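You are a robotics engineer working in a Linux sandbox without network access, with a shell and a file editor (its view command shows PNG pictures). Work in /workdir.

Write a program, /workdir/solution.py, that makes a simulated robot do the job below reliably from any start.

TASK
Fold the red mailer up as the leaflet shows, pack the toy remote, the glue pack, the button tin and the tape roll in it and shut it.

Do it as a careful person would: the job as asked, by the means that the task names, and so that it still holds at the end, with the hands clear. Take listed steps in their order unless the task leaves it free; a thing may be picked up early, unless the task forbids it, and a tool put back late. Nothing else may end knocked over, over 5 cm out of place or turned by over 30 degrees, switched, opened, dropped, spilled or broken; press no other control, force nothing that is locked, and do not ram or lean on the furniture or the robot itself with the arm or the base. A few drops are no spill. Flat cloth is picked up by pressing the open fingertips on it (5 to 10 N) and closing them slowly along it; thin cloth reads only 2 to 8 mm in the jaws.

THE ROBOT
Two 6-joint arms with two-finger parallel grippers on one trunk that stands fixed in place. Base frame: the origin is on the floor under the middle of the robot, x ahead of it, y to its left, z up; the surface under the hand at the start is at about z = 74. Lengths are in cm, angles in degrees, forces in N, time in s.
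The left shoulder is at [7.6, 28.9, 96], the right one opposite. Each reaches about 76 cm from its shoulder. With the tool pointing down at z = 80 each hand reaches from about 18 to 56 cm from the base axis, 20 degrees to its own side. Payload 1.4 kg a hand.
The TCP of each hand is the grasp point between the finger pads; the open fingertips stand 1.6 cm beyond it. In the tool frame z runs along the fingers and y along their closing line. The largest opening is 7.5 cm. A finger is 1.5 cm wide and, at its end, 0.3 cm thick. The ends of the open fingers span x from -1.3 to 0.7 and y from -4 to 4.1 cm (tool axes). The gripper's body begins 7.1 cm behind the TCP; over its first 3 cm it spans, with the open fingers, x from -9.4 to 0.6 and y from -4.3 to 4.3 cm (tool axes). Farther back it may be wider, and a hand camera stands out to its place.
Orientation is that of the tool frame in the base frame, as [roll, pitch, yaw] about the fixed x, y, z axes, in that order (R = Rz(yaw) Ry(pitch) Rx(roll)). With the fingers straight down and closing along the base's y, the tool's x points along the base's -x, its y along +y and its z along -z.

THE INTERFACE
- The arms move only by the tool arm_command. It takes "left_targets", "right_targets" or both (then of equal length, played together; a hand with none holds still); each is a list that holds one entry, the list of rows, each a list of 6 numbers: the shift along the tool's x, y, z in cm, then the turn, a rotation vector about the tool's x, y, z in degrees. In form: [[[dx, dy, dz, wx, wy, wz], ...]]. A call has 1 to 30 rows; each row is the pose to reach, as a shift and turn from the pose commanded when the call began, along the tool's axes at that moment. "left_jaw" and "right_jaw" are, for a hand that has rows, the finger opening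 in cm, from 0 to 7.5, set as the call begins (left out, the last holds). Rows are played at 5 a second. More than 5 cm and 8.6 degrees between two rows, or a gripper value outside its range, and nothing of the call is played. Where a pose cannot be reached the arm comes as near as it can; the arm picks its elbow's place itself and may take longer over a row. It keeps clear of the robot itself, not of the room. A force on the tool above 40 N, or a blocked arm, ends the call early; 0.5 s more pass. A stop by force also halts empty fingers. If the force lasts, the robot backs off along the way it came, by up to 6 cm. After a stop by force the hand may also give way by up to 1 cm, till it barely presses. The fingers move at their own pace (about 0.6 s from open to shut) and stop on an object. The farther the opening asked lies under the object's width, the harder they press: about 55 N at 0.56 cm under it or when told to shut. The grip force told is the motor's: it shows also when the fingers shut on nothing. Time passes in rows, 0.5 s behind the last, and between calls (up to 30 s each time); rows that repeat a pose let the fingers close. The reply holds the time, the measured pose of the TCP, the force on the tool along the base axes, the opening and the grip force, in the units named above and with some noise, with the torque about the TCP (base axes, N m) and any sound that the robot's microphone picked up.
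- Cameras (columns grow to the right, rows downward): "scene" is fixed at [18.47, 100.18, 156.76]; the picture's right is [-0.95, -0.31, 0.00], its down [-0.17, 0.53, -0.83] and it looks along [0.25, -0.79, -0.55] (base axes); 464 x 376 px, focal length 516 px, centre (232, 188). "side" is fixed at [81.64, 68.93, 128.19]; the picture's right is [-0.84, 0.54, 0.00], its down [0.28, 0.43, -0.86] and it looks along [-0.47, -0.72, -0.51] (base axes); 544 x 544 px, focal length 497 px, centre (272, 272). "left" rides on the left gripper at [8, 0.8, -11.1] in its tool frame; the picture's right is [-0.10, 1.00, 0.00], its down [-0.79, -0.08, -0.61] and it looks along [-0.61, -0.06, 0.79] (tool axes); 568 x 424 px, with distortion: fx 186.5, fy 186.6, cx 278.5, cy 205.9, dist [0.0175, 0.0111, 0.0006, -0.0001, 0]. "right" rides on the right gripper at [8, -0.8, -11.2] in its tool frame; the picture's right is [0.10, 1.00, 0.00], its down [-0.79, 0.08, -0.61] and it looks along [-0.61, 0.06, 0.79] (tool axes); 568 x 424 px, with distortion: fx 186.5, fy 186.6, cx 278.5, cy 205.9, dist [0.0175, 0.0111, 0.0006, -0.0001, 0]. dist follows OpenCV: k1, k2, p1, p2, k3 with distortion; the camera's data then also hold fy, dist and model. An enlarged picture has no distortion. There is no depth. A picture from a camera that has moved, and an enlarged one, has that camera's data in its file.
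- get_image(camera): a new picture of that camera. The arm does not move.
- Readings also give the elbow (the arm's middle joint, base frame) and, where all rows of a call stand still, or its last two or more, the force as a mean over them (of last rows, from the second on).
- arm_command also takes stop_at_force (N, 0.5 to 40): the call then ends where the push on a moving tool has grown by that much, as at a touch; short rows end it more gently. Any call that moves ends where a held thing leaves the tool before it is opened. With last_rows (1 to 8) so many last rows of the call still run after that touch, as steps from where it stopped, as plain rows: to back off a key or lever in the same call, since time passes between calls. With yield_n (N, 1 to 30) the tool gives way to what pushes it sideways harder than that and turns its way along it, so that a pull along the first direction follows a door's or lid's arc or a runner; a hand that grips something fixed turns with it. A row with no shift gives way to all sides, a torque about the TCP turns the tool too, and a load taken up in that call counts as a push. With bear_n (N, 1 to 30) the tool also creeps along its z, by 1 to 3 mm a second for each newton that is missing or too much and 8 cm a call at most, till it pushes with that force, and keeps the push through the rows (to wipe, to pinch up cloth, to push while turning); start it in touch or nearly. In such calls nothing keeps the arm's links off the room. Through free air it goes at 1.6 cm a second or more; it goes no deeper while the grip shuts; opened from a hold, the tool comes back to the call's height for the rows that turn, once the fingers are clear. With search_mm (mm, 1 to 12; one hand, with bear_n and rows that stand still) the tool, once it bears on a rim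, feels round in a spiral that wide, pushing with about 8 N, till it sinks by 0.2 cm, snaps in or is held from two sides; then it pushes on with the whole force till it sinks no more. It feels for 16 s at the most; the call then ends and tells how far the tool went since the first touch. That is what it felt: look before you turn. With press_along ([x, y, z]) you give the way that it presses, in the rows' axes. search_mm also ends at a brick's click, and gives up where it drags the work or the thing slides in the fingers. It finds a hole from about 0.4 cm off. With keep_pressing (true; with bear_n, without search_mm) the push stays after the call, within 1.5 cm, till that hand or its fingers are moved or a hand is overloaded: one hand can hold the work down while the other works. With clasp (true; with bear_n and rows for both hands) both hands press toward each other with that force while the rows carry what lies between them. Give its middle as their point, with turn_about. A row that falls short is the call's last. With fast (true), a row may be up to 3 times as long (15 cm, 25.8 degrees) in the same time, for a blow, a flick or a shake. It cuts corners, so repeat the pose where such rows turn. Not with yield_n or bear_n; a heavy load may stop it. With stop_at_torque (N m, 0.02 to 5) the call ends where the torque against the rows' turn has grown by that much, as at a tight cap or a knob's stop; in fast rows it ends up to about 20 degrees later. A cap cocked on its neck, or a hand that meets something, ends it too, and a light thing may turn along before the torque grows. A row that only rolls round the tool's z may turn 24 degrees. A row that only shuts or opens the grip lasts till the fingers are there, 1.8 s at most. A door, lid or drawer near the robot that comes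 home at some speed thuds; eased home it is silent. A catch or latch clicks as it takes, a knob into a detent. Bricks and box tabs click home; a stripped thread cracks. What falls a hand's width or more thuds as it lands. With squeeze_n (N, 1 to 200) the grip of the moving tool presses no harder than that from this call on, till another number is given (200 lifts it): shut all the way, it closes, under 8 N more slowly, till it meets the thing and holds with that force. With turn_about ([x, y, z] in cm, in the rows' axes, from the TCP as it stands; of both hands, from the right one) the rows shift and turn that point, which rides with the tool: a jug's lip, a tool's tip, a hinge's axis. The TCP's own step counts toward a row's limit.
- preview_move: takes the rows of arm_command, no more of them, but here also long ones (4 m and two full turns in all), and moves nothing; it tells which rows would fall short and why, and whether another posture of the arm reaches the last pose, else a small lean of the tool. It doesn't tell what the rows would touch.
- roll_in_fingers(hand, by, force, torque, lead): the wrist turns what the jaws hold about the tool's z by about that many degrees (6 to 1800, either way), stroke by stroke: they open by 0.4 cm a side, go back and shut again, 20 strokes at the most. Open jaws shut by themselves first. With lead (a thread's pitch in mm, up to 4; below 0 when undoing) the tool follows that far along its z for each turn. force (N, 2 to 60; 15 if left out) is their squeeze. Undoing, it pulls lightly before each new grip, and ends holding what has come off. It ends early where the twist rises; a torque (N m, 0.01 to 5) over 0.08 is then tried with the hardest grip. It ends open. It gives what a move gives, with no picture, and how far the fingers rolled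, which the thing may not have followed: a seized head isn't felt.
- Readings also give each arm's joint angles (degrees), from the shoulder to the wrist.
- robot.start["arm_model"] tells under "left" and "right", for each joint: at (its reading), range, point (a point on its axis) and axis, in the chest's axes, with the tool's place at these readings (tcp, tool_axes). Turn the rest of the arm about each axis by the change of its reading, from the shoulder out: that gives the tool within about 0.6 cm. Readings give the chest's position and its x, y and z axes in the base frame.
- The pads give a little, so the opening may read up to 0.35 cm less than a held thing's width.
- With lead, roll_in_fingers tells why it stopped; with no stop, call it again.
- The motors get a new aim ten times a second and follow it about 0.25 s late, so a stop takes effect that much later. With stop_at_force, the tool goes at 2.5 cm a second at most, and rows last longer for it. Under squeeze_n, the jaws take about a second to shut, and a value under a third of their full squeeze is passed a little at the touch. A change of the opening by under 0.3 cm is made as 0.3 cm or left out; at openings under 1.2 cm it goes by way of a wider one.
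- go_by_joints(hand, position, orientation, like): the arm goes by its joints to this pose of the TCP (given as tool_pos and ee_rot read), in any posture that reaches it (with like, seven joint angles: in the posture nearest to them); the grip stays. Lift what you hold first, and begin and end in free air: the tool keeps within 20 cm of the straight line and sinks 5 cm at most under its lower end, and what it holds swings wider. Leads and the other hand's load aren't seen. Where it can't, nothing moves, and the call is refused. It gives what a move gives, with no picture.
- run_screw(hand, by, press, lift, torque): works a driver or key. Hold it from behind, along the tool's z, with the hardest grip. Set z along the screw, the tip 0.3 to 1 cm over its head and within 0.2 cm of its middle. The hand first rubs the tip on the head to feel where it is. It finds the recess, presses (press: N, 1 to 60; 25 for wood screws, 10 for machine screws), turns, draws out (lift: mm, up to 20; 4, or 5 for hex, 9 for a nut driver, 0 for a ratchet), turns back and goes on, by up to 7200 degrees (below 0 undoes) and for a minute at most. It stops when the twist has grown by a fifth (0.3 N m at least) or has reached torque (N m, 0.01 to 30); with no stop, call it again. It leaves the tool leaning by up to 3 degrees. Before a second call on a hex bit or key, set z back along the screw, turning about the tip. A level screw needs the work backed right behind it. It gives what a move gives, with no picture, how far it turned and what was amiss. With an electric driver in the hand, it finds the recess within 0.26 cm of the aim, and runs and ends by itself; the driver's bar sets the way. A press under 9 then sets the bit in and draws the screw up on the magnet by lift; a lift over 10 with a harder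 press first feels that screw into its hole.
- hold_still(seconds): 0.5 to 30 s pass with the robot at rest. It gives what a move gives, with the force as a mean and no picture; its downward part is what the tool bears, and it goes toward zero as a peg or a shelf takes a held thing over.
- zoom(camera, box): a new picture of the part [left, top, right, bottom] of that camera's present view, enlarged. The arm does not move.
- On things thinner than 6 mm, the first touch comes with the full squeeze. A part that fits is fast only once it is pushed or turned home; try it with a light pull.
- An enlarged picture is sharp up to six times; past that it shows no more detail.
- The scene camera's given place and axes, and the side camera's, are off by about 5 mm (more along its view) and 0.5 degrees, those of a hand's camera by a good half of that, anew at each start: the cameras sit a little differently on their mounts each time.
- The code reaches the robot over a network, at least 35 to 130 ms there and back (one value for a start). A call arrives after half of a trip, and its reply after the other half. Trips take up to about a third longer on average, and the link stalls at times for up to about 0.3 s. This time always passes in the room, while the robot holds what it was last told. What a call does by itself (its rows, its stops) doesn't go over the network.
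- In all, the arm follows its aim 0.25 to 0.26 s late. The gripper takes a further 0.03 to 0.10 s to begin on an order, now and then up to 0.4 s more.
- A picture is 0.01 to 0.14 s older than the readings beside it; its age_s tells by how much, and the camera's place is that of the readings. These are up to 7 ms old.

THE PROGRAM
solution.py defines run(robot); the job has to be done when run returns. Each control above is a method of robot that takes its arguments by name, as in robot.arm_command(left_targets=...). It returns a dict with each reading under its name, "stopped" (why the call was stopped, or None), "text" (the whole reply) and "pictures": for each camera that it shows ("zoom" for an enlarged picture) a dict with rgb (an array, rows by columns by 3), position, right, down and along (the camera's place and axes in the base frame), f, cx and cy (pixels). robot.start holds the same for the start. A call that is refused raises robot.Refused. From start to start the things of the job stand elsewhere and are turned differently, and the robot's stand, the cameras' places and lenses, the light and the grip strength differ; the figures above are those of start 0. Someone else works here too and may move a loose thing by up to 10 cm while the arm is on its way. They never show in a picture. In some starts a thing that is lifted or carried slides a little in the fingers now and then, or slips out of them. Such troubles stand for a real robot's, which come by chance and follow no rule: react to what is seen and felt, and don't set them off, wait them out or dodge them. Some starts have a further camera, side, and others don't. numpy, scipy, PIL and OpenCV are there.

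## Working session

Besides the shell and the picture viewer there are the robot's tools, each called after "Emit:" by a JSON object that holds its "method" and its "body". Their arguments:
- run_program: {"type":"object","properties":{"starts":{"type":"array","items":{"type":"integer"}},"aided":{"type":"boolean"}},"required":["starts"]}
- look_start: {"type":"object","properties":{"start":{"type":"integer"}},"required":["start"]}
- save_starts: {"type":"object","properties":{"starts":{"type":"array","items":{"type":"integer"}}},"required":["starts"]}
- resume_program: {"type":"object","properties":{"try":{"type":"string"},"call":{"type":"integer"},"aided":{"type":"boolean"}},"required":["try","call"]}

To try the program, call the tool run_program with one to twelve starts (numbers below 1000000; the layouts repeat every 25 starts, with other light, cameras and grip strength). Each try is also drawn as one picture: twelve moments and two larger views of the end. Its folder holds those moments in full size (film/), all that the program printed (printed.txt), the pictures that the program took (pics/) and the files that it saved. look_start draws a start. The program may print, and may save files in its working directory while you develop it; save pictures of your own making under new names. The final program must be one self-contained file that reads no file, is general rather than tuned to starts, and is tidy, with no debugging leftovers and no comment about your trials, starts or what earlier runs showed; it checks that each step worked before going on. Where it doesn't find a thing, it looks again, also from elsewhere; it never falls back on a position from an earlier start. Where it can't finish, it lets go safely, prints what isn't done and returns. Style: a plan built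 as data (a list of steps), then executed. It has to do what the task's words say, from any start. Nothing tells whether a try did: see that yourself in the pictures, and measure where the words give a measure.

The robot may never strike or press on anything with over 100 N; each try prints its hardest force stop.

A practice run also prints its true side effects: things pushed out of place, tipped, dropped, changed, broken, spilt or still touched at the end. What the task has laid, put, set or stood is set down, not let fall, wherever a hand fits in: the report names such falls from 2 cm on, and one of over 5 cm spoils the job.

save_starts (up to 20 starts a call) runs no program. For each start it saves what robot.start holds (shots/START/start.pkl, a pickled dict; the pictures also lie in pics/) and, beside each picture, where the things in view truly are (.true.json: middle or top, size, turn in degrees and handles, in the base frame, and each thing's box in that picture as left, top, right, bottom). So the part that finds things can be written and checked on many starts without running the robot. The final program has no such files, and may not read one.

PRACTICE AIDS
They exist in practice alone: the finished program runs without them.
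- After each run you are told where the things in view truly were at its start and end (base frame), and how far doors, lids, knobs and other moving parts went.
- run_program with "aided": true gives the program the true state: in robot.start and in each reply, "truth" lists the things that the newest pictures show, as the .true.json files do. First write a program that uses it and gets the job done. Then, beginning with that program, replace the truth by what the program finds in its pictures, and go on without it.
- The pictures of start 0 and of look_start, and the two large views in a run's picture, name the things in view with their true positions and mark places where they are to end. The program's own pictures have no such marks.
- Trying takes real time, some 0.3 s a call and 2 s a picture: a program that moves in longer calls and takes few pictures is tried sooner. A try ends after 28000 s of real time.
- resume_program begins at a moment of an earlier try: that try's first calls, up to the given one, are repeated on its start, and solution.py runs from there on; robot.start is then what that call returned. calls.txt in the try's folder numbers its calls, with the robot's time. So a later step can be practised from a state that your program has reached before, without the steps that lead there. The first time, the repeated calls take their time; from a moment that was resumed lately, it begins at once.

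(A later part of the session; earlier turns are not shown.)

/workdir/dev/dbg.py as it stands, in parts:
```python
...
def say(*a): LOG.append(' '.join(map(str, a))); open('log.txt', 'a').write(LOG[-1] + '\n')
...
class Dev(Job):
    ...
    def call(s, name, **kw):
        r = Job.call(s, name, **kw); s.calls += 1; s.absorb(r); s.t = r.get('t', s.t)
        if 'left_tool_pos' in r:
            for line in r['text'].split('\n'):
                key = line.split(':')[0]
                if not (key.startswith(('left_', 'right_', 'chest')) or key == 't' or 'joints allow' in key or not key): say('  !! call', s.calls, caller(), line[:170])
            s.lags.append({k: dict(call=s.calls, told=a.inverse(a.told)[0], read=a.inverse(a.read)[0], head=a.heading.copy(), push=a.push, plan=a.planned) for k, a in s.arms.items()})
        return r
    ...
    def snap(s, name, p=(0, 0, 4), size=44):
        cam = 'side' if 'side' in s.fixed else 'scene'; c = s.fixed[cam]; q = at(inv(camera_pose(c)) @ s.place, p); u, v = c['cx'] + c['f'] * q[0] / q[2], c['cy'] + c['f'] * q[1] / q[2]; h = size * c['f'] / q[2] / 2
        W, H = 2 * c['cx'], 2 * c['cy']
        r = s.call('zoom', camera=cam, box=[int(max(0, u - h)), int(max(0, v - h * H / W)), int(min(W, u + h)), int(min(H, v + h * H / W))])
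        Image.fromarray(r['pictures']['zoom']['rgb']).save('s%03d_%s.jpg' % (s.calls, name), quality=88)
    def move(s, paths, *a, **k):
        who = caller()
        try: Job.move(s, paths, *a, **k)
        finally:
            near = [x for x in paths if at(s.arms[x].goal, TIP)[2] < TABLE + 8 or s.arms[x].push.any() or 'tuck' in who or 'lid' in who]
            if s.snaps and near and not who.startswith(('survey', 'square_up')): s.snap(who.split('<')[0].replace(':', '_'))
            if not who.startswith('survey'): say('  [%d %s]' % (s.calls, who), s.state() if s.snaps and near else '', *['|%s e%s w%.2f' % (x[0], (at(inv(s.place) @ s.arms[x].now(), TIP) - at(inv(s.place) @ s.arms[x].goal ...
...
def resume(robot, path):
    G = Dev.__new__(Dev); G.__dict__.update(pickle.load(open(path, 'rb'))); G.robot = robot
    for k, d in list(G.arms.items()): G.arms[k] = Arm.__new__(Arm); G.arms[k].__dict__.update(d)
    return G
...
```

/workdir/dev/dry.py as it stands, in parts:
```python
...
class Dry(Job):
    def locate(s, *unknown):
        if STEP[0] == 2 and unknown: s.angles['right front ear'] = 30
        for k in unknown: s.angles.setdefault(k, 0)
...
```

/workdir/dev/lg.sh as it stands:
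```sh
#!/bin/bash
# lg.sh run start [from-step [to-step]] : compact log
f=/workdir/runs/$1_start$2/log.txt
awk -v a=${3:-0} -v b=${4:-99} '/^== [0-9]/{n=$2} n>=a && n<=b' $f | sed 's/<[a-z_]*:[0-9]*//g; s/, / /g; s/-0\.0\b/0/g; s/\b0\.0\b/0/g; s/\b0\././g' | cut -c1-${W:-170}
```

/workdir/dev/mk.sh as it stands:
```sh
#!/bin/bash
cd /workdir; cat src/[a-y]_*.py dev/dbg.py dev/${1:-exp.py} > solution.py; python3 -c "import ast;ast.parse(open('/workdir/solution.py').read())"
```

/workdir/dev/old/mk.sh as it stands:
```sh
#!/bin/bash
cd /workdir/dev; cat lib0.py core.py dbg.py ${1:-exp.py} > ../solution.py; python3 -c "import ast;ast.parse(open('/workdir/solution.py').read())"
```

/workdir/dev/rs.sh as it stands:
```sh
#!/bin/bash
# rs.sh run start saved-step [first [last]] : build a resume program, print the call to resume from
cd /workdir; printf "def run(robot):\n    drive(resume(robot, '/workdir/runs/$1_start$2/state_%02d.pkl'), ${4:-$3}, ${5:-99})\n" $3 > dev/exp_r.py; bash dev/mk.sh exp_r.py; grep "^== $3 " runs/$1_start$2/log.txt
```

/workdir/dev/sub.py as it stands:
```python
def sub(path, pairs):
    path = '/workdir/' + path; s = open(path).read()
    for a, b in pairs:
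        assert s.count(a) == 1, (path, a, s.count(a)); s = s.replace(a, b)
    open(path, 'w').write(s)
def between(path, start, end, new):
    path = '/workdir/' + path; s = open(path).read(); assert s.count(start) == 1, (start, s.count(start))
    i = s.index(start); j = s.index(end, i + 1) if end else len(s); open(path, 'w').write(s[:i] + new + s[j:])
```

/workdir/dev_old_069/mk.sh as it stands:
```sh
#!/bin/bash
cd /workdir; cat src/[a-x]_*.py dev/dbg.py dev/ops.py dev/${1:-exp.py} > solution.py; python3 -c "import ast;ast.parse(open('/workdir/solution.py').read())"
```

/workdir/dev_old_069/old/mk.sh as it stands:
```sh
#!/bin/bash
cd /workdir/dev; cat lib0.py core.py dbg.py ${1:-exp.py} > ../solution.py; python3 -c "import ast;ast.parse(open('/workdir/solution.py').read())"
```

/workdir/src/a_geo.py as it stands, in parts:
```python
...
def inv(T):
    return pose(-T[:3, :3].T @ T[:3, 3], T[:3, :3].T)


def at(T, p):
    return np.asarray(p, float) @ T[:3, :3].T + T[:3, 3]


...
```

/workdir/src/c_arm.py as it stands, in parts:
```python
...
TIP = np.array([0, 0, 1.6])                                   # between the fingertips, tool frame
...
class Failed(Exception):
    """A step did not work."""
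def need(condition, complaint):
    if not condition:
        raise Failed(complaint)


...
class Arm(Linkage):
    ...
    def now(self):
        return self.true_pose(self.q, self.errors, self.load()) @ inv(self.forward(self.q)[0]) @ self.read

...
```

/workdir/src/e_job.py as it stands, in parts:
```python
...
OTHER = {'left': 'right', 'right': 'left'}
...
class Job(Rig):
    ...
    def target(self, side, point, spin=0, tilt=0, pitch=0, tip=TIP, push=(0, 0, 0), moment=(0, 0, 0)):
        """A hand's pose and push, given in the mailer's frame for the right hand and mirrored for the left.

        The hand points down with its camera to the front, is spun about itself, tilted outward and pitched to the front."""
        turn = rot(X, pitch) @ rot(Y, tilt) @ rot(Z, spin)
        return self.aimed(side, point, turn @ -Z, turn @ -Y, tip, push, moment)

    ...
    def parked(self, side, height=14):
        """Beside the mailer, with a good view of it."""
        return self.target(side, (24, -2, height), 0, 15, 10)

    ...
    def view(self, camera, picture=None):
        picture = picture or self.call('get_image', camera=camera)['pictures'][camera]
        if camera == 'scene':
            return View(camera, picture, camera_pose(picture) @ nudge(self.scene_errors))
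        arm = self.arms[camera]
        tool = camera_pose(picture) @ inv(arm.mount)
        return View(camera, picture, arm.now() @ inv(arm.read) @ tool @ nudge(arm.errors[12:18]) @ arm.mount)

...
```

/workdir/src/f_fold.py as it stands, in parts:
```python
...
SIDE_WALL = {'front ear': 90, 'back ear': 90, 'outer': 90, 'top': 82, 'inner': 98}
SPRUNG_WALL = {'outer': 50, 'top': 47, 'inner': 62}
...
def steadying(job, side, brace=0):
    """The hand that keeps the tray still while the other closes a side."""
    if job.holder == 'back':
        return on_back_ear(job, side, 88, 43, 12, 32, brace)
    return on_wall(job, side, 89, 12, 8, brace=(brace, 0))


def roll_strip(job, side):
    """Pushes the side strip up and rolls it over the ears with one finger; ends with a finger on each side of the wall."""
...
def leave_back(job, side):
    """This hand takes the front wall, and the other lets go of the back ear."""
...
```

```bash
cd /workdir && awk '/^def close_side/,/^def leave_back/' runs/082_start0/solution.py; for r in 082 083 089 090; do echo "=== $r"; W=200 dev/lg.sh $r 7 14 14; done
```

```text
def close_side(job, side):
    """Pushes the side strip up, rolls it over the ears with one finger, pinches the two walls together and seats their tabs."""
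    helper, arm, clicks = OTHER[side], job.arms[side], job.clicks

    def path(*rows):
        return [on_strip(job, side, *row) for row in rows]

    def holding(brace):
        if job.holder == 'back':
            return on_back_ear(job, helper, 88, 43, 12, 32, brace)
        return on_wall(job, helper, 89, 12, 8, brace=(brace, 0))

    if job.angles.get(side + ' outer', 0) < 30:
        job.move({side: path((25, 9, 35), (24.3, 2, 40), (23.4, 0.7, 40), (21.3, 0.7, 40)), helper: holding(0)}, {side: 0}, step=2)
        job.move({side: path((19.5, 3.8, 40, -0.5, -1), (16.6, 6.5, 35, -1.3, -0.9), (13.6, 7.8, 22, -1.5, -0.5), (11.2, 8.4, 8, -1.5)),
                  helper: holding(1)}, step=0.8, turn=5)
        job.move({side: path((11, 8.4, 4, -1.5))}, {side: 3}, hold=2)
        job.move({side: path((10.3, 7.5, 4, -1.5, 2), (9.9, 6.5, 4, -1.5, 4), (9.9, 5.7, 4, -1.5, 8), (9.9, 5.3, 4, -1.5, 8),
                             (9.9, 4, 0, 0.5, 4))}, step=0.1)
    else:
        job.move({side: path((17, 12, 33), (13, 6.2, 33)), helper: holding(0)}, {side: 7.5}, step=2)
        job.move({side: path((9.5, 7, 36), (8, 7.3, 38, -1.5)), helper: holding(1)}, step=0.8)
        job.move({side: path((10.1, 6.2, 42, -1.5))}, {side: 2.2}, step=0.8, hold=2)
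        job.move({side: path((10, 5.4, 22, -1.5, 3), (10, 4.2, 0, -0.5, 4))}, step=0.1, turn=2)
    job.move({side: path((9.9, 2.2, 0, 1.5, 2.5))}, step=0.2, hold=2)
    for squeeze in (10, 25, 200):
        job.move({side: path((10.45, 1.2, 0)), helper: holding(0)}, {side: 0}, step=0.25, hold=5, squeeze_n=squeeze)
        if arm.width < 1.15:
            break
    job.move({side: path((10.45, 1.2, 0), (10.45, 1.2, 0), (10.45, 1.2, 0), (10.45, 2.6, 0))}, {side: 3}, squeeze_n=200)
    job.move({side: path((10.45, 1.8, 0, 0, 2), (10.45, 1.2, 0, 0, 12), (10.45, 1, 0, 0, 16), (10.45, 1, 0, 0, 4))}, {side: 0},
             step=0.12, hold=1, squeeze_n=6)
    job.move({side: path((10.45, 1, 0))}, {side: 3}, hold=2, squeeze_n=200)
    job.move({side: path((10.45, 8.5, 0))}, step=2)
    job.move({side: path((10.35, 8.5, 0))}, {side: 0}, hold=2)
    job.move({side: path((10.35, 6.2, 0), (10.35, 6.15, 0, 0, 10))}, step=0.7, hold=3)
    job.move({side: path((10.35, 6.2, 0), (10.35, 9, 0))}, step=1)
    job.move({side: [job.target(side, (17, -3, 12), 0, 12, 25), job.parked(side)]})
    job.angles.update({f'{side} {name}': angle for name, angle in (SIDE_WALL if job.clicks > clicks else SPRUNG_WALL).items()})
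    need(job.clicks > clicks, 'the tabs of the side wall did not click home')
    job.angles.update(front=88, back=88)
    job.locate()


def leave_back(job, side):
=== 082
== 14 roll the right side wall in call 257 t 323
  [259 close_side:13] front=82 back=88 LBE=90 LO=9 RBE=90 RO=12 d(0 0 -0) |r e[.2 -.1 0] w0.00 |l e[.3 .1 .1] w0.20
  [261 close_side:14] front=82 back=88 LBE=91 LO=9 RFE=90 RBE=90 RO=90 RT=4 RI=4 d(-.1 -.2 -0) |r e[-.6 0 .1] w0.00 |l e[.3 0 0] w0.20
  [263 close_side:16] front=82 back=88 LBE=92 LO=9 RFE=90 RBE=91 RO=90 RT=12 RI=9 d(-.3 -.4 -1) |r e[.5 -.3 -.1] w2.96
  [266 close_side:17] front=82 back=88 LBE=92 LO=9 RFE=90 RBE=90 RO=90 RT=93 RI=55 d(-.3 -.3 -1) |r e[-.4 -.8 -.6] w3.03
  [268 close_side:24] front=82 back=88 LBE=92 LO=9 RFE=89 RBE=90 RO=89 RT=96 RI=65 d(-.3 -.3 -1) |r e[-.1 -.6 -.4] w3.03
  [270 close_side:26] front=82 back=88 LBE=90 LO=9 RFE=89 RO=89 RT=93 RI=68 d(-.1 -.1 1) |r e[-.6 0 .5] w2.41 |l e[.2 -.1 0] w0.27
  [272 close_side:26] front=82 back=88 LO=9 RFE=90 RO=90 RT=70 RI=110 d(-.2 0 1) |r e[.1 .3 .5] w0.88 |l e[0 -.1 0] w0.24
  [274 close_side:29] front=82 back=88 LO=9 RFE=89 RO=88 RT=72 RI=83 d(-.2 0 1) |r e[-.6 .3 .3] w2.99
  [276 close_side:30] front=82 back=88 LO=9 RFE=89 RO=89 RT=72 RI=101 d(-.2 0 1) |r e[-.3 0 -.3] w1.60
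  [278 close_side:32] front=82 back=88 LO=9 RFE=89 RO=89 RT=73 RI=96 d(-.2 0 1) |r e[0 .2 0] w3.03
  [279 close_side:33]  |r e[-.1 .2 0] w2.99
  [280 close_side:34]  |r e[0 0 0] w0.00
  [282 close_side:35] front=82 back=88 LO=9 RO=52 RT=57 RI=60 d(-.1 .1 2) |r e[-.3 .1 .6] w0.00
  [283 close_side:36]  |r e[-.1 0 0] w0.00
  [284 close_side:37]  |r e[0 .2 0] w0.00
Traceback (most recent call last):
  File "solution.py" line 1113 in close_side
    need(job.clicks > clicks 'the tabs of the side wall did not click home')
    ~~~~^^^^^^^^^^^^^^^^^^^^^^^^^^^^^^^^^^^^^^^^^^^^^^^^^^^^^^^^^^^^^^^^^^^^^
  File "solution.py" line 173 in need
    raise Failed(complaint)
<run_path>.Failed: the tabs of the side wall did not click home

=== 083
== 14 roll the right side wall in call 257 t 323
  [259 close_side:13] front=82 back=88 LBE=90 LO=9 RBE=90 RO=12 d(0 0 -0) |r e[.2 -.1 .1] w0.00 |l e[.3 .1 .1] w0.20
  [261 close_side:14] front=82 back=88 LBE=91 LO=9 RFE=89 RBE=90 RO=90 RI=4 d(-.1 -.2 -0) |r e[-.5 .1 .1] w0.00 |l e[.2 0 0] w0.20
  [263 close_side:16] front=82 back=88 LBE=92 LO=9 RFE=91 RBE=92 RO=90 RT=12 RI=9 d(-.3 -.3 -1) |r e[.6 -.2 -.1] w2.96
  [266 close_side:17] front=82 back=88 LBE=92 LO=9 RFE=90 RBE=90 RO=90 RT=94 RI=54 d(-.3 -.3 -1) |r e[-.4 -.7 -.5] w3.03
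  [268 close_side:24] front=82 back=88 LBE=92 LO=9 RFE=89 RBE=90 RO=89 RT=96 RI=64 d(-.3 -.3 -1) |r e[-.1 -.5 -.3] w3.03
  [270 close_side:27] front=82 back=88 LO=9 RFE=89 RO=89 RT=94 RI=68 d(-.1 -.2 1) |r e[-.6 0 0] w2.41 |l e[.1 -.7 -.5] w0.31
  [272 close_side:27] front=82 back=88 LO=9 RFE=89 RO=89 RT=86 RI=79 d(-.1 -.2 2) |r e[-.5 0 .2] w2.07 |l e[0 -.7 -.6] w0.31
  [274 close_side:27] front=82 back=88 LO=9 RFE=89 RO=89 RT=86 RI=79 d(-.2 -.3 2) |r e[-.5 0 .1] w2.07 |l e[0 -.8 -.6] w0.27
  [276 close_side:27] front=82 back=88 LO=9 RFE=89 RO=89 RT=83 RI=84 d(-.2 -.3 2) |r e[-.4 0 .1] w1.94 |l e[0 -.8 -.6] w0.27
  [278 close_side:27] front=82 back=88 LO=9 RFE=90 RBE=90 RO=90 RT=67 RI=112 d(-.3 -.3 2) |r e[0 0 0] w0.88 |l e[0 -.8 -.6] w0.24
  !! call 279 close_side:31 right hand out of reach approached as far as the arm can: row 10 (row 10: the arm would meet the robot's body; short by .5 cm and 1.0 degrees)
  !! call 279 close_side:31 heard: click click
  [280 close_side:31] front=82 back=88 LO=9 RFE=90 RO=90 RT=80 RI=100 d(-.3 -.3 2) |r e[0 0 0] w0.92
Traceback (most recent call last):
  File "solution.py" line 341 in move
    self.play({side: self.arms[side].orders(aims + aims[-1:] * hold) for side aims in rows.items()} options)
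    ~~~~~~~~~^^^^^^^^^^^^^^^^^^^^^^^^^^^^^^^^^^^^^^^^^^^^^^^^^^^^^^^^^^^^^^^^^^^^^^^^^^^^^^^^^^^^^^^^^^^^^^^^^
  File "solution.py" line 379 in play
    raise Failed('an arm was stopped on its way')
<run_path>.Failed: an arm was stopped on its way

=== 089
== 14 roll the right side wall in call 257 t 323
  [259 close_side:13] front=82 back=88 LBE=90 LO=9 RBE=90 RO=12 d(0 0 -0) |r e[.2 0 0] w0.00 |l e[.3 .1 .1] w0.20 F[-.6 -.7 -10.2]
  [261 close_side:14] front=82 back=88 LBE=91 LO=9 RFE=89 RBE=90 RO=90 RI=4 d(-.1 -.2 -0) |r e[-.5 0 .1] w0.00 F[-.7 -.2 .2] |l e[.3 0 0] w0.20 F[.5 -.4 -10.5]
  [263 close_side:16] front=82 back=88 LBE=92 LO=9 RFE=91 RBE=91 RO=90 RT=12 RI=9 d(-.3 -.4 -1) |r e[.6 -.3 -.1] w2.96 F[-2.6 .5 -1.0]
  [266 close_side:17] front=82 back=88 LBE=92 LO=9 RFE=90 RBE=90 RO=90 RT=94 RI=52 d(-.4 -.3 -1) |r e[-.5 -.7 -.5] w3.03 F[1.4 .1 -2.4]
  [268 close_side:24] front=82 back=88 LBE=92 LO=9 RFE=89 RBE=90 RO=90 RT=96 RI=64 d(-.4 -.3 -1) |r e[-.1 -.5 -.3] w3.03 F[2.0 .8 -2.8]
  [270 close_side:27] front=82 back=88 LO=9 RFE=89 RO=89 RT=95 RI=67 d(-.1 -.2 1) |r e[-.6 0 0] w2.41 |l e[.1 -.7 -.5] w0.31 F[-.7 .1 -10.1]
  [272 close_side:27] front=82 back=88 LO=9 RFE=89 RO=89 RT=87 RI=78 d(-.1 -.2 1) |r e[-.4 0 .1] w2.11 |l e[0 -.8 -.6] w0.31 F[-.7 0 -9.9]
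  [274 close_side:27] front=82 back=88 LO=9 RFE=89 RO=89 RT=87 RI=78 d(-.1 -.2 1) |r e[-.4 0 .1] w2.07 |l e[0 -.8 -.6] w0.27 F[-.7 0 -9.7]
  [276 close_side:27] front=82 back=88 LO=9 RFE=89 RO=89 RT=85 RI=81 d(-.1 -.2 1) |r e[-.4 0 0] w2.01 |l e[0 -.8 -.6] w0.27 F[-.7 .1 -9.7]
  [278 close_side:27] front=82 back=88 LO=9 RFE=90 RO=90 RT=70 RI=110 d(-.1 -.2 2) |r e[.1 0 0] w0.92 |l e[0 -.8 -.6] w0.24 F[-.8 .2 -9.8]
  [280 close_side:32] front=82 back=88 LO=9 RFE=90 RO=90 RT=71 RI=109 d(-.3 .6 5) |r e[-.3 1.2 .6] w0.95 F[-.1 -.8 -2.1]
  [282 close_side:33] front=82 back=88 LO=9 RFE=90 RO=90 RT=72 RI=107 d(-.3 .6 5) |r e[-.3 .4 .3] w3.03
  [284 close_side:27] front=82 back=88 LO=9 RFE=90 RO=90 RT=73 RI=107 d(-.3 .4 5) |r e[-.1 -.4 -.1] w0.99 |l e[-.3 -.8 -.7] w0.31 F[-.3 .2 -10.0]
  [286 close_side:33] front=82 back=88 LO=9 RFE=90 RO=90 RT=74 RI=105 d(-.3 .4 5) |r e[.1 -.1 -.1] w2.99
  [287 close_side:36]  |r e[-.1 .2 .1] w2.99
  [288 close_side:37]  |r e[0 -.1 0] w0.00
  !! call 289 close_side:38 heard: click click
  [290 close_side:38] front=82 back=88 LO=9 RFE=90 RO=90 RT=80 RI=99 d(-.3 .4 5) |r e[-.3 .2 .5] w0.00 F[-.3 1.5 -13.6]
  [291 close_side:39]  |r e[-.1 .2 .1] w0.00
  [292 close_side:40]  |r e[0 .1 -.1] w0.00
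  <295 locate close_side:44 t=376> (40.8 .7 -85) ag .79 front=88 back=91 LO=9 d(0 0 0) | err lid+2 tuck-2
=== 090
== 14 roll the right side wall in call 257 t 323
  [259 roll_strip:8] front=82 back=88 LBE=90 LO=9 RBE=90 RO=12 d(0 0 -0) |r e[.2 -.1 .1] w0.00 |l e[.3 .1 .1] w0.20 F[-.5 -.7 -10.4]
  [261 roll_strip:10] front=82 back=88 LBE=91 LO=9 RFE=89 RBE=90 RO=90 RI=4 d(-.1 -.2 -0) |r e[-.5 .1 .1] w0.00 F[-.9 -.1 -.1] |l e[.2 0 0] w0.20 F[.6 -.6 -10.4]
  [263 roll_strip:12] front=82 back=88 LBE=92 LO=9 RFE=91 RBE=91 RO=90 RT=12 RI=8 d(-.3 -.3 -1) |r e[.6 -.2 -.1] w2.96 F[-2.5 .7 -1.2]
  [266 roll_strip:13] front=82 back=88 LBE=92 LO=9 RFE=90 RBE=90 RO=90 RT=94 RI=53 d(-.3 -.3 -1) |r e[-.4 -.7 -.5] w3.03 F[1.7 .3 -2.4]
  [268 roll_strip:20] front=82 back=88 LBE=91 LO=9 RFE=89 RBE=90 RO=90 RT=96 RI=64 d(-.3 -.3 -1) |r e[-.1 -.5 -.3] w3.03 F[1.9 1.0 -3.2]
  [270 close_side:9] front=82 back=88 LBE=90 LO=9 RFE=89 RO=89 RT=92 RI=71 d(-.1 -.1 -0) |r e[-.6 -.1 0] w2.31 |l e[.2 -.2 -.1] w0.27 F[-.5 0 -10.6]
  [272 close_side:12] front=82 back=88 LO=9 RFE=90 RO=90 RT=69 RI=111 d(-.2 0 1) |r e[0 .1 .1] w0.85
  [274 close_side:14] front=82 back=88 LO=9 RFE=90 RO=90 RT=70 RI=110 d(-.2 -.1 1) |r e[-.1 0 .6] w0.85
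  [276 close_side:16] front=82 back=88 LO=9 RFE=89 RO=89 RT=71 RI=94 d(-.2 -.1 1) |r e[-.2 .3 .1] w3.03
  [278 close_side:9] front=82 back=88 LO=9 RFE=89 RO=90 RT=70 RI=106 d(-.2 -.1 1) |r e[-.2 .3 .2] w1.22 |l e[0 -.4 -.3] w0.27 F[-.3 .1 -10.7]
  [280 close_side:12] front=82 back=88 LO=9 RFE=90 RBE=90 RO=90 RT=68 RI=112 d(-.3 -.1 1) |r e[-.1 .2 .2] w0.85
  [282 close_side:14] front=82 back=88 LO=9 RFE=90 RBE=90 RO=90 RT=68 RI=112 d(-.3 -.1 1) |r e[-.1 .2 .7] w0.85
  [284 close_side:16] front=82 back=88 LO=9 RFE=89 RO=89 RT=69 RI=94 d(-.3 -.1 1) |r e[-.4 .3 .3] w3.03
  [286 close_side:9] front=82 back=88 LO=9 RFE=89 RO=90 RT=70 RI=104 d(-.3 -.1 1) |r e[-.3 .3 .1] w1.29 |l e[-.1 -.4 -.3] w0.27 F[-.3 .1 -10.8]
  [288 close_side:12] front=82 back=88 LO=9 RFE=90 RO=90 RT=69 RI=111 d(-.3 -.2 1) |r e[-.1 .2 .1] w0.85
  [290 close_side:14] front=82 back=88 LO=9 RFE=90 RO=90 RT=69 RI=111 d(-.3 -.2 1) |r e[-.1 .2 .6] w0.85
  [292 close_side:16] front=82 back=88 LO=9 RFE=89 RO=89 RT=69 RI=96 d(-.3 -.2 1) |r e[-.2 .3 .2] w3.06
  [294 close_side:9] front=82 back=88 LO=9 RFE=90 RO=90 RT=69 RI=111 d(-.3 -.2 1) |r e[-.2 .3 .3] w0.85 |l e[-.1 -.5 -.4] w0.27 F[-.4 .4 -10.8]
  [296 close_side:14] front=82 back=88 LBE=90 LO=9 RFE=90 RO=90 RT=70 RI=111 d(-.4 -.4 -0) |r e[-.2 0 -.4] w0.95
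  [298 close_side:16] front=82 back=88 LBE=90 LO=9 RFE=89 RO=89 RT=68 RI=96 d(-.4 -.4 -0) |r e[-.5 0 .1] w2.96
  [299 close_side:19]  |r e[.1 .3 .1] w2.96
  [300 close_side:22]  |r e[0 0 .1] w0.00
  [302 close_side:23] front=82 back=88 LBE=90 LO=9 RFE=95 RO=56 RT=52 RI=65 d(-.4 -.3 1) |r e[-.5 .2 .6] w0.00 F[-.1 3.8 -14.3]
  [303 close_side:24]  |r e[-.4 -.2 -.1] w0.00
  [304 close_side:22]  |r e[-.1 0 -.1] w0.00
  [306 close_side:23] front=82 back=88 LBE=90 LO=9 RFE=92 RO=55 RT=49 RI=68 d(-.4 -.3 1) |r e[-.4 .2 .7] w0.00 F[-.3 4.2 -15.2]
  [307 close_side:24]  |r e[-.1 0 -.1] w0.00
  [308 close_side:22]  |r e[0 -.1 -.1] w0.00
  [310 close_side:23] front=82 back=88 LO=9 RO=51 RT=51 RI=66 d(-.4 -.3 1) |r e[0 .1 .6] w0.00 F[-.7 4.2 -15.2]
  [311 close_side:24]  |r e[.2 .2 .1] w0.00
  [312 close_side:25]  |r e[.1 0 -.1] w0.00
Traceback (most recent call last):
  File "solution.py" line 1145 in close_side
    need(seated 'the tabs of the side wall did not click home')
    ~~~~^^^^^^^^^^^^^^^^^^^^^^^^^^^^^^^^^^^^^^^^^^^^^^^^^^^^^^^^
  File "solution.py" line 174 in need
    raise Failed(complaint)
<run_path>.Failed: the tabs of the side wall did not click home
```

```bash
cd /workdir && for s in 0 3 8; do echo "=== $s"; W=200 dev/lg.sh 082 $s 14 14 | tail -n +6;  W=200 dev/lg.sh 082 $s 16 16 | tail -n +6; done
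```

```text
=== 0
  [314 close_side:24] front=82 back=88 LBE=92 LT=10 RFE=90 RO=90 RT=98 RI=61 d(-.3 -.2 -1) |r e[-.2 -.2 -.2] w3.01
  [316 close_side:26] front=82 back=88 LBE=90 LT=10 RFE=89 RO=89 RT=96 RI=64 d(-.2 0 1) |r e[-.7 .4 .8] w2.33 |l e[.2 -.1 .1] w0.29
  [318 close_side:26] front=82 back=88 LBE=90 LT=10 RFE=89 RO=90 RT=91 RI=71 d(-.2 0 1) |r e[-.7 .4 .8] w2.20 |l e[.2 -.1 .1] w0.24
  [320 close_side:26] front=82 back=88 LBE=90 LT=10 RFE=90 RO=90 RT=70 RI=110 d(-.2 .1 1) |r e[0 .5 .7] w0.84 |l e[.2 -.1 .1] w0.22
  [322 close_side:29] front=82 back=88 LBE=90 LT=10 RFE=90 RO=90 RT=70 RI=109 d(-.2 .1 1) |r e[-.3 .2 .2] w3.04
  !! call 323 close_side:30 heard: click click
  [324 close_side:30] front=82 back=88 LBE=90 LT=10 RFE=90 RO=90 RT=81 RI=99 d(-.2 .1 1) |r e[-.1 -.5 -.4] w0.95
  [326 close_side:32] front=82 back=88 LBE=90 LT=10 RFE=90 RO=90 RT=81 RI=98 d(-.2 .1 1) |r e[.3 0 .1] w3.04
  [327 close_side:33]  |r e[.1 -.1 0] w3.04
  [328 close_side:34]  |r e[0 .1 .1] w0.00
  [330 close_side:35] front=82 back=88 LBE=90 LT=10 RFE=90 RO=90 RT=81 RI=98 d(-.2 .1 1) |r e[-.2 .1 .3] w0.00
  [331 close_side:36]  |r e[0 .1 -.1] w0.00
  [332 close_side:37]  |r e[0 -.1 -.2] w0.00
  <335 locate close_side:41 t=411> (39.1 -5.6 -89) ag .79 front=88 back=90 LBE=90 LT=10 d(-.2 0 0) | err
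  [362 close_side:24] front=90 back=90 LFE=90 LBE=90 LO=90 LT=99 LI=59 d(0 0 -1) |l e[.1 -.2 -.2] w3.01
  [364 close_side:26] front=90 back=90 LFE=90 LO=90 LT=98 LI=61 d(0 0 -1) |l e[.6 -.2 .8] w2.46 |r e[.1 0 .1] w0.29
  [366 close_side:26] front=90 back=90 LFE=90 LBE=90 LO=90 LT=90 LI=71 d(0 0 -1) |l e[.5 -.2 .7] w2.29 |r e[.1 0 .1] w0.29
  [368 close_side:26] front=90 back=90 LFE=90 LBE=90 LO=90 LT=70 LI=110 d(.1 .2 -2) |l e[-.1 .2 .7] w0.86 |r e[.1 .1 .1] w0.26
  [370 close_side:29] front=90 back=90 LFE=90 LO=90 LT=70 LI=109 d(.1 .2 -2) |l e[.1 .3 .1] w2.95
  [372 close_side:30] front=90 back=90 LFE=90 LO=90 LT=78 LI=102 d(.1 .2 -2) |l e[.1 -.3 .6] w0.90
  [374 close_side:32] front=90 back=90 LFE=90 LO=90 LT=78 LI=101 d(.1 .2 -2) |l e[.5 .4 .9] w2.99
  [375 close_side:33]  |l e[0 .1 0] w2.99
  [376 close_side:34]  |l e[0 0 .1] w0.00
  !! call 377 close_side:35 heard: click click
  [378 close_side:35] front=90 back=90 LFE=90 LBE=90 LO=90 LT=83 LI=97 d(.1 .2 -2) |l e[.3 .1 .4] w0.00
  [379 close_side:36]  |l e[.2 .1 -.1] w0.00
  [380 close_side:37]  |l e[0 .1 -.1] w0.00
  <383 locate close_side:41 t=476> (39.4 -5.5 -91) ag .83 front=90 back=90 d(0 -.1 -1) | err front-3
=== 3
  [299 close_side:24] front=83 back=88 LBE=91 RFE=90 RBE=90 RO=90 RT=99 RI=60 d(-.3 -.3 -2) |r e[-.4 -.1 -.2] w3.04
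  [301 close_side:26] front=83 back=88 LBE=90 RFE=89 RO=89 RT=97 RI=63 d(-.2 -.2 -1) |r e[-.8 .2 .8] w2.38 |l e[.2 0 .3] w0.26
  [303 close_side:26] front=83 back=88 LBE=90 RFE=89 RO=90 RT=91 RI=71 d(-.2 -.2 -1) |r e[-.8 .2 .8] w2.24 |l e[.1 .1 .3] w0.23
  [305 close_side:26] front=83 back=88 LBE=90 RFE=90 RO=90 RT=76 RI=104 d(-.3 -.1 0) |r e[-.2 .4 .7] w0.86 |l e[.1 .1 .3] w0.20
  [307 close_side:29] front=83 back=88 LBE=90 RFE=89 RO=90 RT=80 RI=99 d(-.3 -.1 0) |r e[-.1 .2 .3] w2.94
  !! call 308 close_side:30 heard: click click
  [309 close_side:30] front=83 back=88 LBE=90 RFE=90 RO=90 RT=81 RI=99 d(-.2 0 0) |r e[-.1 .1 .6] w0.89
  [311 close_side:32] front=83 back=88 LBE=90 RFE=90 RO=90 RT=82 RI=98 d(-.2 0 0) |r e[-.2 .2 .7] w2.97
  [312 close_side:33]  |r e[-.1 .1 .1] w2.97
  [313 close_side:34]  |r e[0 0 .1] w0.00
  [315 close_side:35] front=83 back=88 LBE=90 RFE=90 RO=90 RT=82 RI=98 d(-.2 0 0) |r e[-.1 .2 .5] w0.00
  [316 close_side:36]  |r e[-.1 0 .1] w0.00
  [317 close_side:37]  |r e[.1 0 -.2] w0.00
  <320 locate close_side:41 t=406> (39.6 .4 -89) ag .80 front=88 back=88 LBE=90 d(-.1 0 0) | err
  [347 close_side:24] front=90 back=88 LFE=90 LBE=90 LO=90 LT=99 LI=59 d(0 0 -0) |l e[.1 -.3 0] w3.04
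  [349 close_side:26] front=90 back=88 LFE=90 LO=90 LT=98 LI=61 d(0 0 -0) |l e[.7 -.2 .7] w2.51 |r e[.1 .2 .1] w0.30
  [351 close_side:26] front=90 back=88 LFE=90 LBE=90 LO=90 LT=94 LI=67 d(0 0 -0) |l e[.7 -.2 .8] w2.38 |r e[.1 .2 .1] w0.26
  [353 close_side:26] front=89 back=88 LFE=90 LO=90 LT=78 LI=103 d(.1 .2 -1) |l e[0 .1 .7] w0.86 |r e[0 .2 .1] w0.26
  !! call 354 close_side:29 heard: click click
  [355 close_side:29] front=89 back=88 LFE=90 LO=90 LT=80 LI=99 d(.1 .2 -1) |l e[.2 .2 .3] w2.94
  [357 close_side:30] front=90 back=88 LFE=90 LO=90 LT=81 LI=99 d(0 .2 -1) |l e[0 -.3 .8] w0.89
  [359 close_side:32] front=90 back=88 LFE=90 LO=90 LT=82 LI=98 d(0 .2 -1) |l e[.2 .3 .9] w3.00
  [360 close_side:33]  |l e[.1 .1 .1] w3.00
  [361 close_side:34]  |l e[.1 -.1 0] w0.00
  [363 close_side:35] front=90 back=88 LFE=90 LBE=90 LO=90 LT=86 LI=93 d(0 .2 -0) |l e[.4 .2 .5] w0.00
  [364 close_side:36]  |l e[0 .1 .2] w0.00
  [365 close_side:37]  |l e[.3 .1 0] w0.00
  <368 locate close_side:41 t=472> (40.0 .4 -90) ag .88 front=90 back=89 LT=86 LI=93 d(-.1 0 0) | err
=== 8
  [299 close_side:24] front=86 back=87 LBE=92 LT=10 RFE=90 RBE=90 RO=90 RT=99 RI=60 d(-.3 -.1 -1) |r e[-.3 -.5 -.1] w3.04
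  [301 close_side:26] front=86 back=87 LBE=90 LT=10 RFE=89 RO=89 RT=98 RI=62 d(-.2 .1 -0) |r e[-.8 0 .7] w2.44 |l e[.2 -.2 -.1] w0.26
  [303 close_side:26] front=86 back=87 LBE=90 LT=10 RFE=89 RO=90 RT=92 RI=70 d(-.2 .1 -0) |r e[-.7 0 .7] w2.28 |l e[.1 -.2 -.1] w0.23
  [305 close_side:26] front=86 back=87 LBE=90 LT=10 RFE=90 RO=90 RT=70 RI=111 d(-.2 .1 1) |r e[-.1 .2 .7] w0.86 |l e[.1 -.2 -.1] w0.20
  [307 close_side:29] front=86 back=87 LBE=90 LT=10 RFE=90 RO=90 RT=70 RI=106 d(-.2 .1 1) |r e[0 .1 .1] w3.04
  !! call 308 close_side:30 heard: click click
  [309 close_side:30] front=86 back=87 LBE=90 LT=10 RFE=90 RO=90 RT=82 RI=99 d(-.2 .1 1) |r e[-.1 -.7 -.2] w0.86
  [311 close_side:32] front=86 back=87 LBE=90 LT=10 RFE=90 RO=90 RT=82 RI=98 d(-.2 .1 1) |r e[-.1 -.1 .1] w2.97
  [312 close_side:33]  |r e[.1 .1 .2] w2.97
  [313 close_side:34]  |r e[-.1 .1 .1] w0.00
  [315 close_side:35] front=86 back=87 LBE=90 LT=10 RFE=90 RO=90 RT=82 RI=98 d(-.2 .1 1) |r e[-.3 .1 .4] w0.00
  [316 close_side:36]  |r e[.1 0 .1] w0.00
  [317 close_side:37]  |r e[0 0 0] w0.00
  <320 locate close_side:41 t=410> (37.7 -1.7 -89) ag .85 front=88 back=89 LBE=90 LT=10 d(-.1 0 1) | err tuck-2
  [347 close_side:24] front=90 back=89 LFE=90 LBE=90 LO=90 LT=99 LI=59 d(0 .1 -1) |l e[.1 -.2 -.2] w3.00
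  [349 close_side:26] front=90 back=89 LFE=90 LO=90 LT=98 LI=61 d(0 .1 -1) |l e[.7 -.2 .8] w2.44 |r e[.1 0 0] w0.30
  [351 close_side:26] front=90 back=89 LFE=90 LBE=90 LO=90 LT=93 LI=68 d(0 .1 -1) |l e[.6 -.2 .8] w2.31 |r e[.1 0 0] w0.26
  [353 close_side:26] front=90 back=89 LFE=90 LO=90 LT=72 LI=108 d(.1 .2 -1) |l e[0 .1 .8] w0.86 |r e[.1 .1 0] w0.26
  [355 close_side:29] front=90 back=89 LFE=90 LO=90 LT=80 LI=100 d(.1 .2 -1) |l e[.1 .1 .1] w3.04
  !! call 356 close_side:30 heard: click click
  [357 close_side:30] front=90 back=89 LFE=90 LO=90 LT=81 LI=99 d(.1 .2 -1) |l e[0 -.1 .7] w0.89
  [359 close_side:32] front=90 back=89 LFE=90 LO=90 LT=82 LI=98 d(.1 .2 -1) |l e[.2 .5 .8] w3.00
  [360 close_side:33]  |l e[0 .1 .1] w3.00
  [361 close_side:34]  |l e[.1 0 .1] w0.00
  [363 close_side:35] front=90 back=89 LFE=90 LO=90 LT=82 LI=98 d(.1 .2 -1) |l e[.3 .1 .4] w0.00
  [364 close_side:36]  |l e[0 .1 0] w0.00
  [365 close_side:37]  |l e[.1 0 -.1] w0.00
  <368 locate close_side:41 t=477> (37.9 -1.7 -89) ag .88 front=90 back=89 d(0 0 -0) | err
```

```bash
cd /workdir && cat > dev/exp_r.py <<'EOF'
def report(job, side, tag):
    r = job.call('hold_still', seconds=0.5); job.view('scene'); job.snap(tag)
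    a = job.arms[side]
    say('   >>', tag, 'w %.2f ff %.1f' % (a.width, r[side + '_finger_force']), 'tip', at(inv(job.place) @ a.now(), TIP), {k: job.ang[k] for k in ('front', 'back', side + ' outer', side + ' top', side + ' inner')}, 'clicks', job.clicks)
def run(robot):
    job = resume(robot, '/workdir/runs/082_start7/state_14.pkl'); CUR[:] = [job]; job.seen = []
    side = 'right'; helper, arm = OTHER[side], job.arms[side]; job.snaps = False
    def wall(z, down=0, u=10.45, pitch=33):
        return job.target(side, (u, -0.5, z), 0, 0, pitch, push=(0, 0, -down))
    roll_strip(job, side); report(job, side, 'rolled')
    job.move({side: wall(2.2), helper: steadying(job, helper)}, {side: 0}, step=0.25, hold=8, squeeze_n=200); report(job, side, 'hard')
    job.move({side: wall(2.2)}, {side: 0.7}, hold=5); report(job, side, 'j0.7')
    job.move({side: wall(2.2)}, {side: 0}, hold=5); report(job, side, 'hard')
    job.move({side: wall(2.2)}, {side: 0.9}, hold=5); report(job, side, 'j0.9')
    job.move({side: [wall(2.1, 15), wall(2, 24)]}, step=0.15, hold=4); report(job, side, 'drag')
    job.move({side: [wall(2, 2)]}, step=0.15, hold=1); report(job, side, 'undrag')
    job.move({side: wall(2)}, {side: 2}, hold=3); report(job, side, 'open')
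EOF
bash dev/mk.sh exp_r.py
```

```text
(no output)
```

Emit:
{"method": "resume_program", "body": {"try": "082_start7", "call": 257, "aided": true}}

```text
start 7: the program ran to its end; ended at 371 s after 37 calls; force stops 0; side effects: mailer left back ear is still touched; picture: runs/091_start7/film.png
truly, at the start (base frame, cm): red mailer middle [47.3, -1.6, 74.1], turned -81.0 degrees; toy remote middle [59.5, 33.4, 75.7], turned 171.0 degrees; red mailer inside top [47.7, -1.5, 74.3], turned -81.0 degrees; glue pack middle [56.5, -43.6, 75.8], turned 65.0 degrees; button tin middle [67.0, -46.8, 75.8], turned 73.0 degrees; tape roll middle [72.2, 30.9, 75.7], turned -101.0 degrees; red mailer right front ear middle [41.3, -15.6, 74.1], turned to -0.0 degrees (shut 90.0, open 0.0); red mailer right outer wall middle [49.5, -15.1, 74.1], turned to -0.0 degrees (shut 90.0, open 0.0); red mailer right wall top middle [50.0, -18.3, 74.1], turned to 0.0 degrees (shut 90.0, open 0.0); red mailer front wall middle [39.1, -2.9, 74.1], turned to -0.0 degrees (shut 90.0, open 0.0); red mailer right inner wall middle [50.5, -21.5, 74.1], turned to 0.0 degrees (shut 90.0, open 0.0); red mailer right back ear middle [57.4, -13.0, 74.1], turned to 0.0 degrees (shut 90.0, open 0.0); red mailer back wall middle [55.5, -0.3, 74.1], turned to -0.0 degrees (shut 90.0, open 0.0); red mailer left front ear middle [37.2, 9.8, 74.1], turned to -0.0 degrees (shut 90.0, open 0.0); red mailer right lid wing middle [65.5, -10.6, 74.1], turned to 0.0 degrees (shut 90.0, open 0.0); red mailer left outer wall middle [45.1, 12.0, 74.1], turned to -0.0 degrees (shut 90.0, open 0.0)
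truly, at the end (base frame, cm): red mailer middle [40.2, 0.9, 74.2], turned -89.0 degrees; toy remote middle [59.5, 33.4, 75.7], turned 171.0 degrees; red mailer inside top [40.6, 0.9, 74.4], turned -89.0 degrees; glue pack middle [56.5, -43.6, 75.8], turned 65.0 degrees; button tin middle [67.0, -46.8, 75.8], turned 73.0 degrees; tape roll middle [72.2, 30.9, 75.7], turned -101.0 degrees; red mailer right inner wall middle [40.5, -9.2, 77.4], turned to 101.1 degrees (shut 90.0, open 0.0); red mailer right outer wall middle [40.5, -10.0, 77.2], turned to 89.6 degrees (shut 90.0, open 0.0); red mailer left back ear middle [43.2, 11.4, 77.0], turned to 90.5 degrees (shut 90.0, open 0.0); red mailer right front ear middle [37.1, -9.7, 77.4], turned to 89.4 degrees (shut 90.0, open 0.0); red mailer right wall top middle [40.5, -9.6, 80.2], turned to 78.0 degrees (shut 90.0, open 0.0); red mailer right back ear middle [43.7, -9.5, 77.2], turned to 89.5 degrees (shut 90.0, open 0.0); red mailer left outer wall middle [39.9, 14.6, 74.6], turned to 9.0 degrees (shut 90.0, open 0.0); red mailer left front ear middle [36.6, 11.5, 77.2], turned to 85.3 degrees (shut 90.0, open 0.0); red mailer left wall top middle [39.8, 17.8, 75.1], turned to 1.1 degrees (shut 90.0, open 0.0); red mailer left lid wing middle [45.9, 12.9, 85.2], turned to 0.5 degrees (shut 90.0, open 0.0)
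truly, parts that move: red mailer right front ear turns from 90 (shut) to 0 (open) degrees: -0 at the start, -0 to 90.6 on the way, 89.4 at the end; red mailer right outer wall turns from 90 (shut) to 0 (open) degrees: -0 at the start, -0 to 90.5 on the way, 89.6 at the end; red mailer right wall top turns from 90 (shut) to 0 (open) degrees: 0 at the start, 0 to 96.4 on the way, 78 at the end; red mailer front wall turns from 90 (shut) to 0 (open) degrees: -0 at the start, -0 to 81.5 on the way, 81.5 at the end; red mailer right inner wall turns from 90 (shut) to 0 (open) degrees: 0 at the start, 0 to 111.2 on the way, 101.1 at the end; red mailer right back ear turns from 90 (shut) to 0 (open) degrees: 0 at the start, 0 to 91.2 on the way, 89.5 at the end; red mailer back wall turns from 90 (shut) to 0 (open) degrees: -0 at the start, -0 to 88.2 on the way, 88.2 at the end; red mailer left front ear turns from 90 (shut) to 0 (open) degrees: -0 at the start, -0 to 85.4 on the way, 85.3 at the end
```

```bash
cd /workdir && W=220 dev/lg.sh 091 7; grep -c . runs/091_start7/calls.txt; tail -40 runs/091_start7/calls.txt | cut -c1-200 | head -5
```

```text
  [258 roll_strip:8]  |r e[.2 -.1 .1] w0.00 |l e[.3 .1 .1] w0.20 F[-.5 -.7 -10.4]
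  [259 roll_strip:10]  |r e[-.5 0 .1] w0.00 F[-.6 -.3 .4] |l e[.3 0 0] w0.20 F[.6 -.6 -10.4]
  [260 roll_strip:12]  |r e[.5 -.3 -.1] w2.96 F[-2.7 .7 -1.2]
  [262 roll_strip:13]  |r e[-.4 -.7 -.5] w3.03 F[1.5 0 -2.2]
  [263 roll_strip:20]  |r e[-.1 -.4 -.4] w3.03 F[2.0 .8 -2.9]
   >> rolled w 3.03 ff .3 tip [ 9.82 -.94  1.84] {'front': 81.5 'back': 88.2 'right outer': 89.2 'right top': 96.4 'right inner': 64.1} clicks 0
  [267 ]  |r e[0 -.1 -.2] w0.85 |l e[.2 0 .1] w0.20 F[-.4 -.1 -10.8]
   >> hard w .85 ff 53.5 tip [10.43 -.63  1.98] {'front': 81.5 'back': 88.2 'right outer': 90.0 'right top': 68.8 'right inner': 111.2} clicks 0
  [271 ]  |r e[0 -.1 -.2] w0.88
   >> j0.7 w .88 ff 13.9 tip [10.46 -.61  2.02] {'front': 81.5 'back': 88.2 'right outer': 90.0 'right top': 68.8 'right inner': 111.2} clicks 0
  [275 ]  |r e[0 -.1 -.2] w0.85
   >> hard w .85 ff 53.9 tip [10.46 -.61  2.05] {'front': 81.5 'back': 88.2 'right outer': 90.0 'right top': 68.8 'right inner': 111.2} clicks 0
  [279 ]  |r e[0 .2 .1] w0.95
   >> j0.9 w .95 ff 2.5 tip [10.47 -.35  2.3 ] {'front': 81.5 'back': 88.2 'right outer': 89.9 'right top': 70.9 'right inner': 109.1} clicks 0
  [283 ]  |r e[-.3 -1.0 -1.2] w0.95 F[3.8 -3.3 -11.5]
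   >> drag w .95 ff 3.3 tip [10.15 -1.5   .75] {'front': 81.5 'back': 88.2 'right outer': 89.7 'right top': 78.4 'right inner': 101.9} clicks 0
  [287 ]  |r e[0 -1.0 -1.1] w0.95 F[1.2 -.8 3.6]
   >> undrag w .95 ff 2.5 tip [10.47 -1.44  .94] {'front': 81.5 'back': 88.2 'right outer': 89.7 'right top': 78.4 'right inner': 101.9} clicks 0
  [291 ]  |r e[0 .2 .2] w1.97
   >> open w 1.97 ff .2 tip [10.4  -.24  2.19] {'front': 81.5 'back': 88.2 'right outer': 89.6 'right top': 78.0 'right inner': 101.1} clicks 0
294
255 321.1 s get_image
256 321.3 s get_image
257 322.6 s hold_still
258 326.2 s arm_command
259 331.2 s arm_command
```

```bash
cd /workdir && cat > /tmp/e.py <<'EOF'
exec(open('/workdir/dev/sub.py').read())
between('src/f_fold.py', 'def close_side(job, side):', 'def leave_back(job, side):', '''def on_side(job, side, z, down=0, u=10.45):
    """The fingers on the doubled side wall."""
    return job.target(side, (u, -0.5, z), 0, 0, 33, push=(0, 0, -down))


def stroke_side(job, side):
    """Pinches the two layers of the side wall together, eases the grip and strokes the inner one down into its slots.

    Returns how far out the wall was felt."""
    helper, arm, clicks = OTHER[side], job.arms[side], job.clicks
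    for grip, force in ((0.02, 13), (0.08, 19), (0.15, 25)):
        job.move({side: on_side(job, side, 2.6), helper: steadying(job, helper)}, {side: 0}, step=0.25, hold=8, squeeze_n=200)
        need(0.6 < arm.width < 1.3, 'the side wall does not close')
        u = arm.sign * at(inv(job.place) @ arm.now(), TIP)[0]
        job.move({side: on_side(job, side, 2.6, 0, u)}, {side: arm.width - grip}, hold=3)
        job.move({side: [on_side(job, side, 2.4, force, u), on_side(job, side, 1.5, force, u), on_side(job, side, 1.3, 0, u)]}, step=0.15)
        if job.clicks == clicks:
            job.move({side: on_side(job, side, 1.3, 0, u)}, {side: 2.4}, hold=3)
            job.move({side: on_side(job, side, 1.3, 0, u)}, {side: 0}, hold=8, squeeze_n=2)
        caught = arm.width < 1.05
        job.move({side: on_side(job, side, 1.3, 0, u)}, {side: 3}, hold=2, squeeze_n=200)
        if caught:
            return u
    raise Failed('the tabs of the side wall do not catch')


def close_side(job, side):
    """Rolls the side wall in and presses it down until its tabs click into the floor."""
    clicks = job.clicks
    roll_strip(job, side)
    job.angles.update({f'{side} {name}': angle for name, angle in SPRUNG_WALL.items()})
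    felt = stroke_side(job, side)
    job.angles.update({f'{side} {name}': angle for name, angle in SIDE_WALL.items()})
    job.move({side: on_side(job, side, 8.5, 0, felt)}, step=2)
    for shift, force in ((-0.15, 11), (-0.3, 15), (0.1, 15), (-0.15, 20)):
        if job.clicks == clicks:
            job.move({side: on_side(job, side, 8.5, 0, felt + shift)}, {side: 0}, hold=2)
            job.move({side: [on_side(job, side, *row, felt + shift) for row in ((6.3, 0), (6.15, 4), (6.1, force))]}, step=0.7, hold=3)
            job.move({side: [on_side(job, side, z, 0, felt + shift) for z in (6.2, 9)]}, step=1)
    job.move({side: [job.target(side, (17, -3, 12), 0, 12, 25), job.parked(side)]})
    need(job.clicks > clicks, 'the tabs of the side wall did not click home')
    job.angles.update(front=88, back=88)
    job.locate()


''')
EOF
python3 /tmp/e.py; dev/rs.sh 082 7 14 14 17
```

```text
== 14 roll the right side wall in call 257 t 323
```

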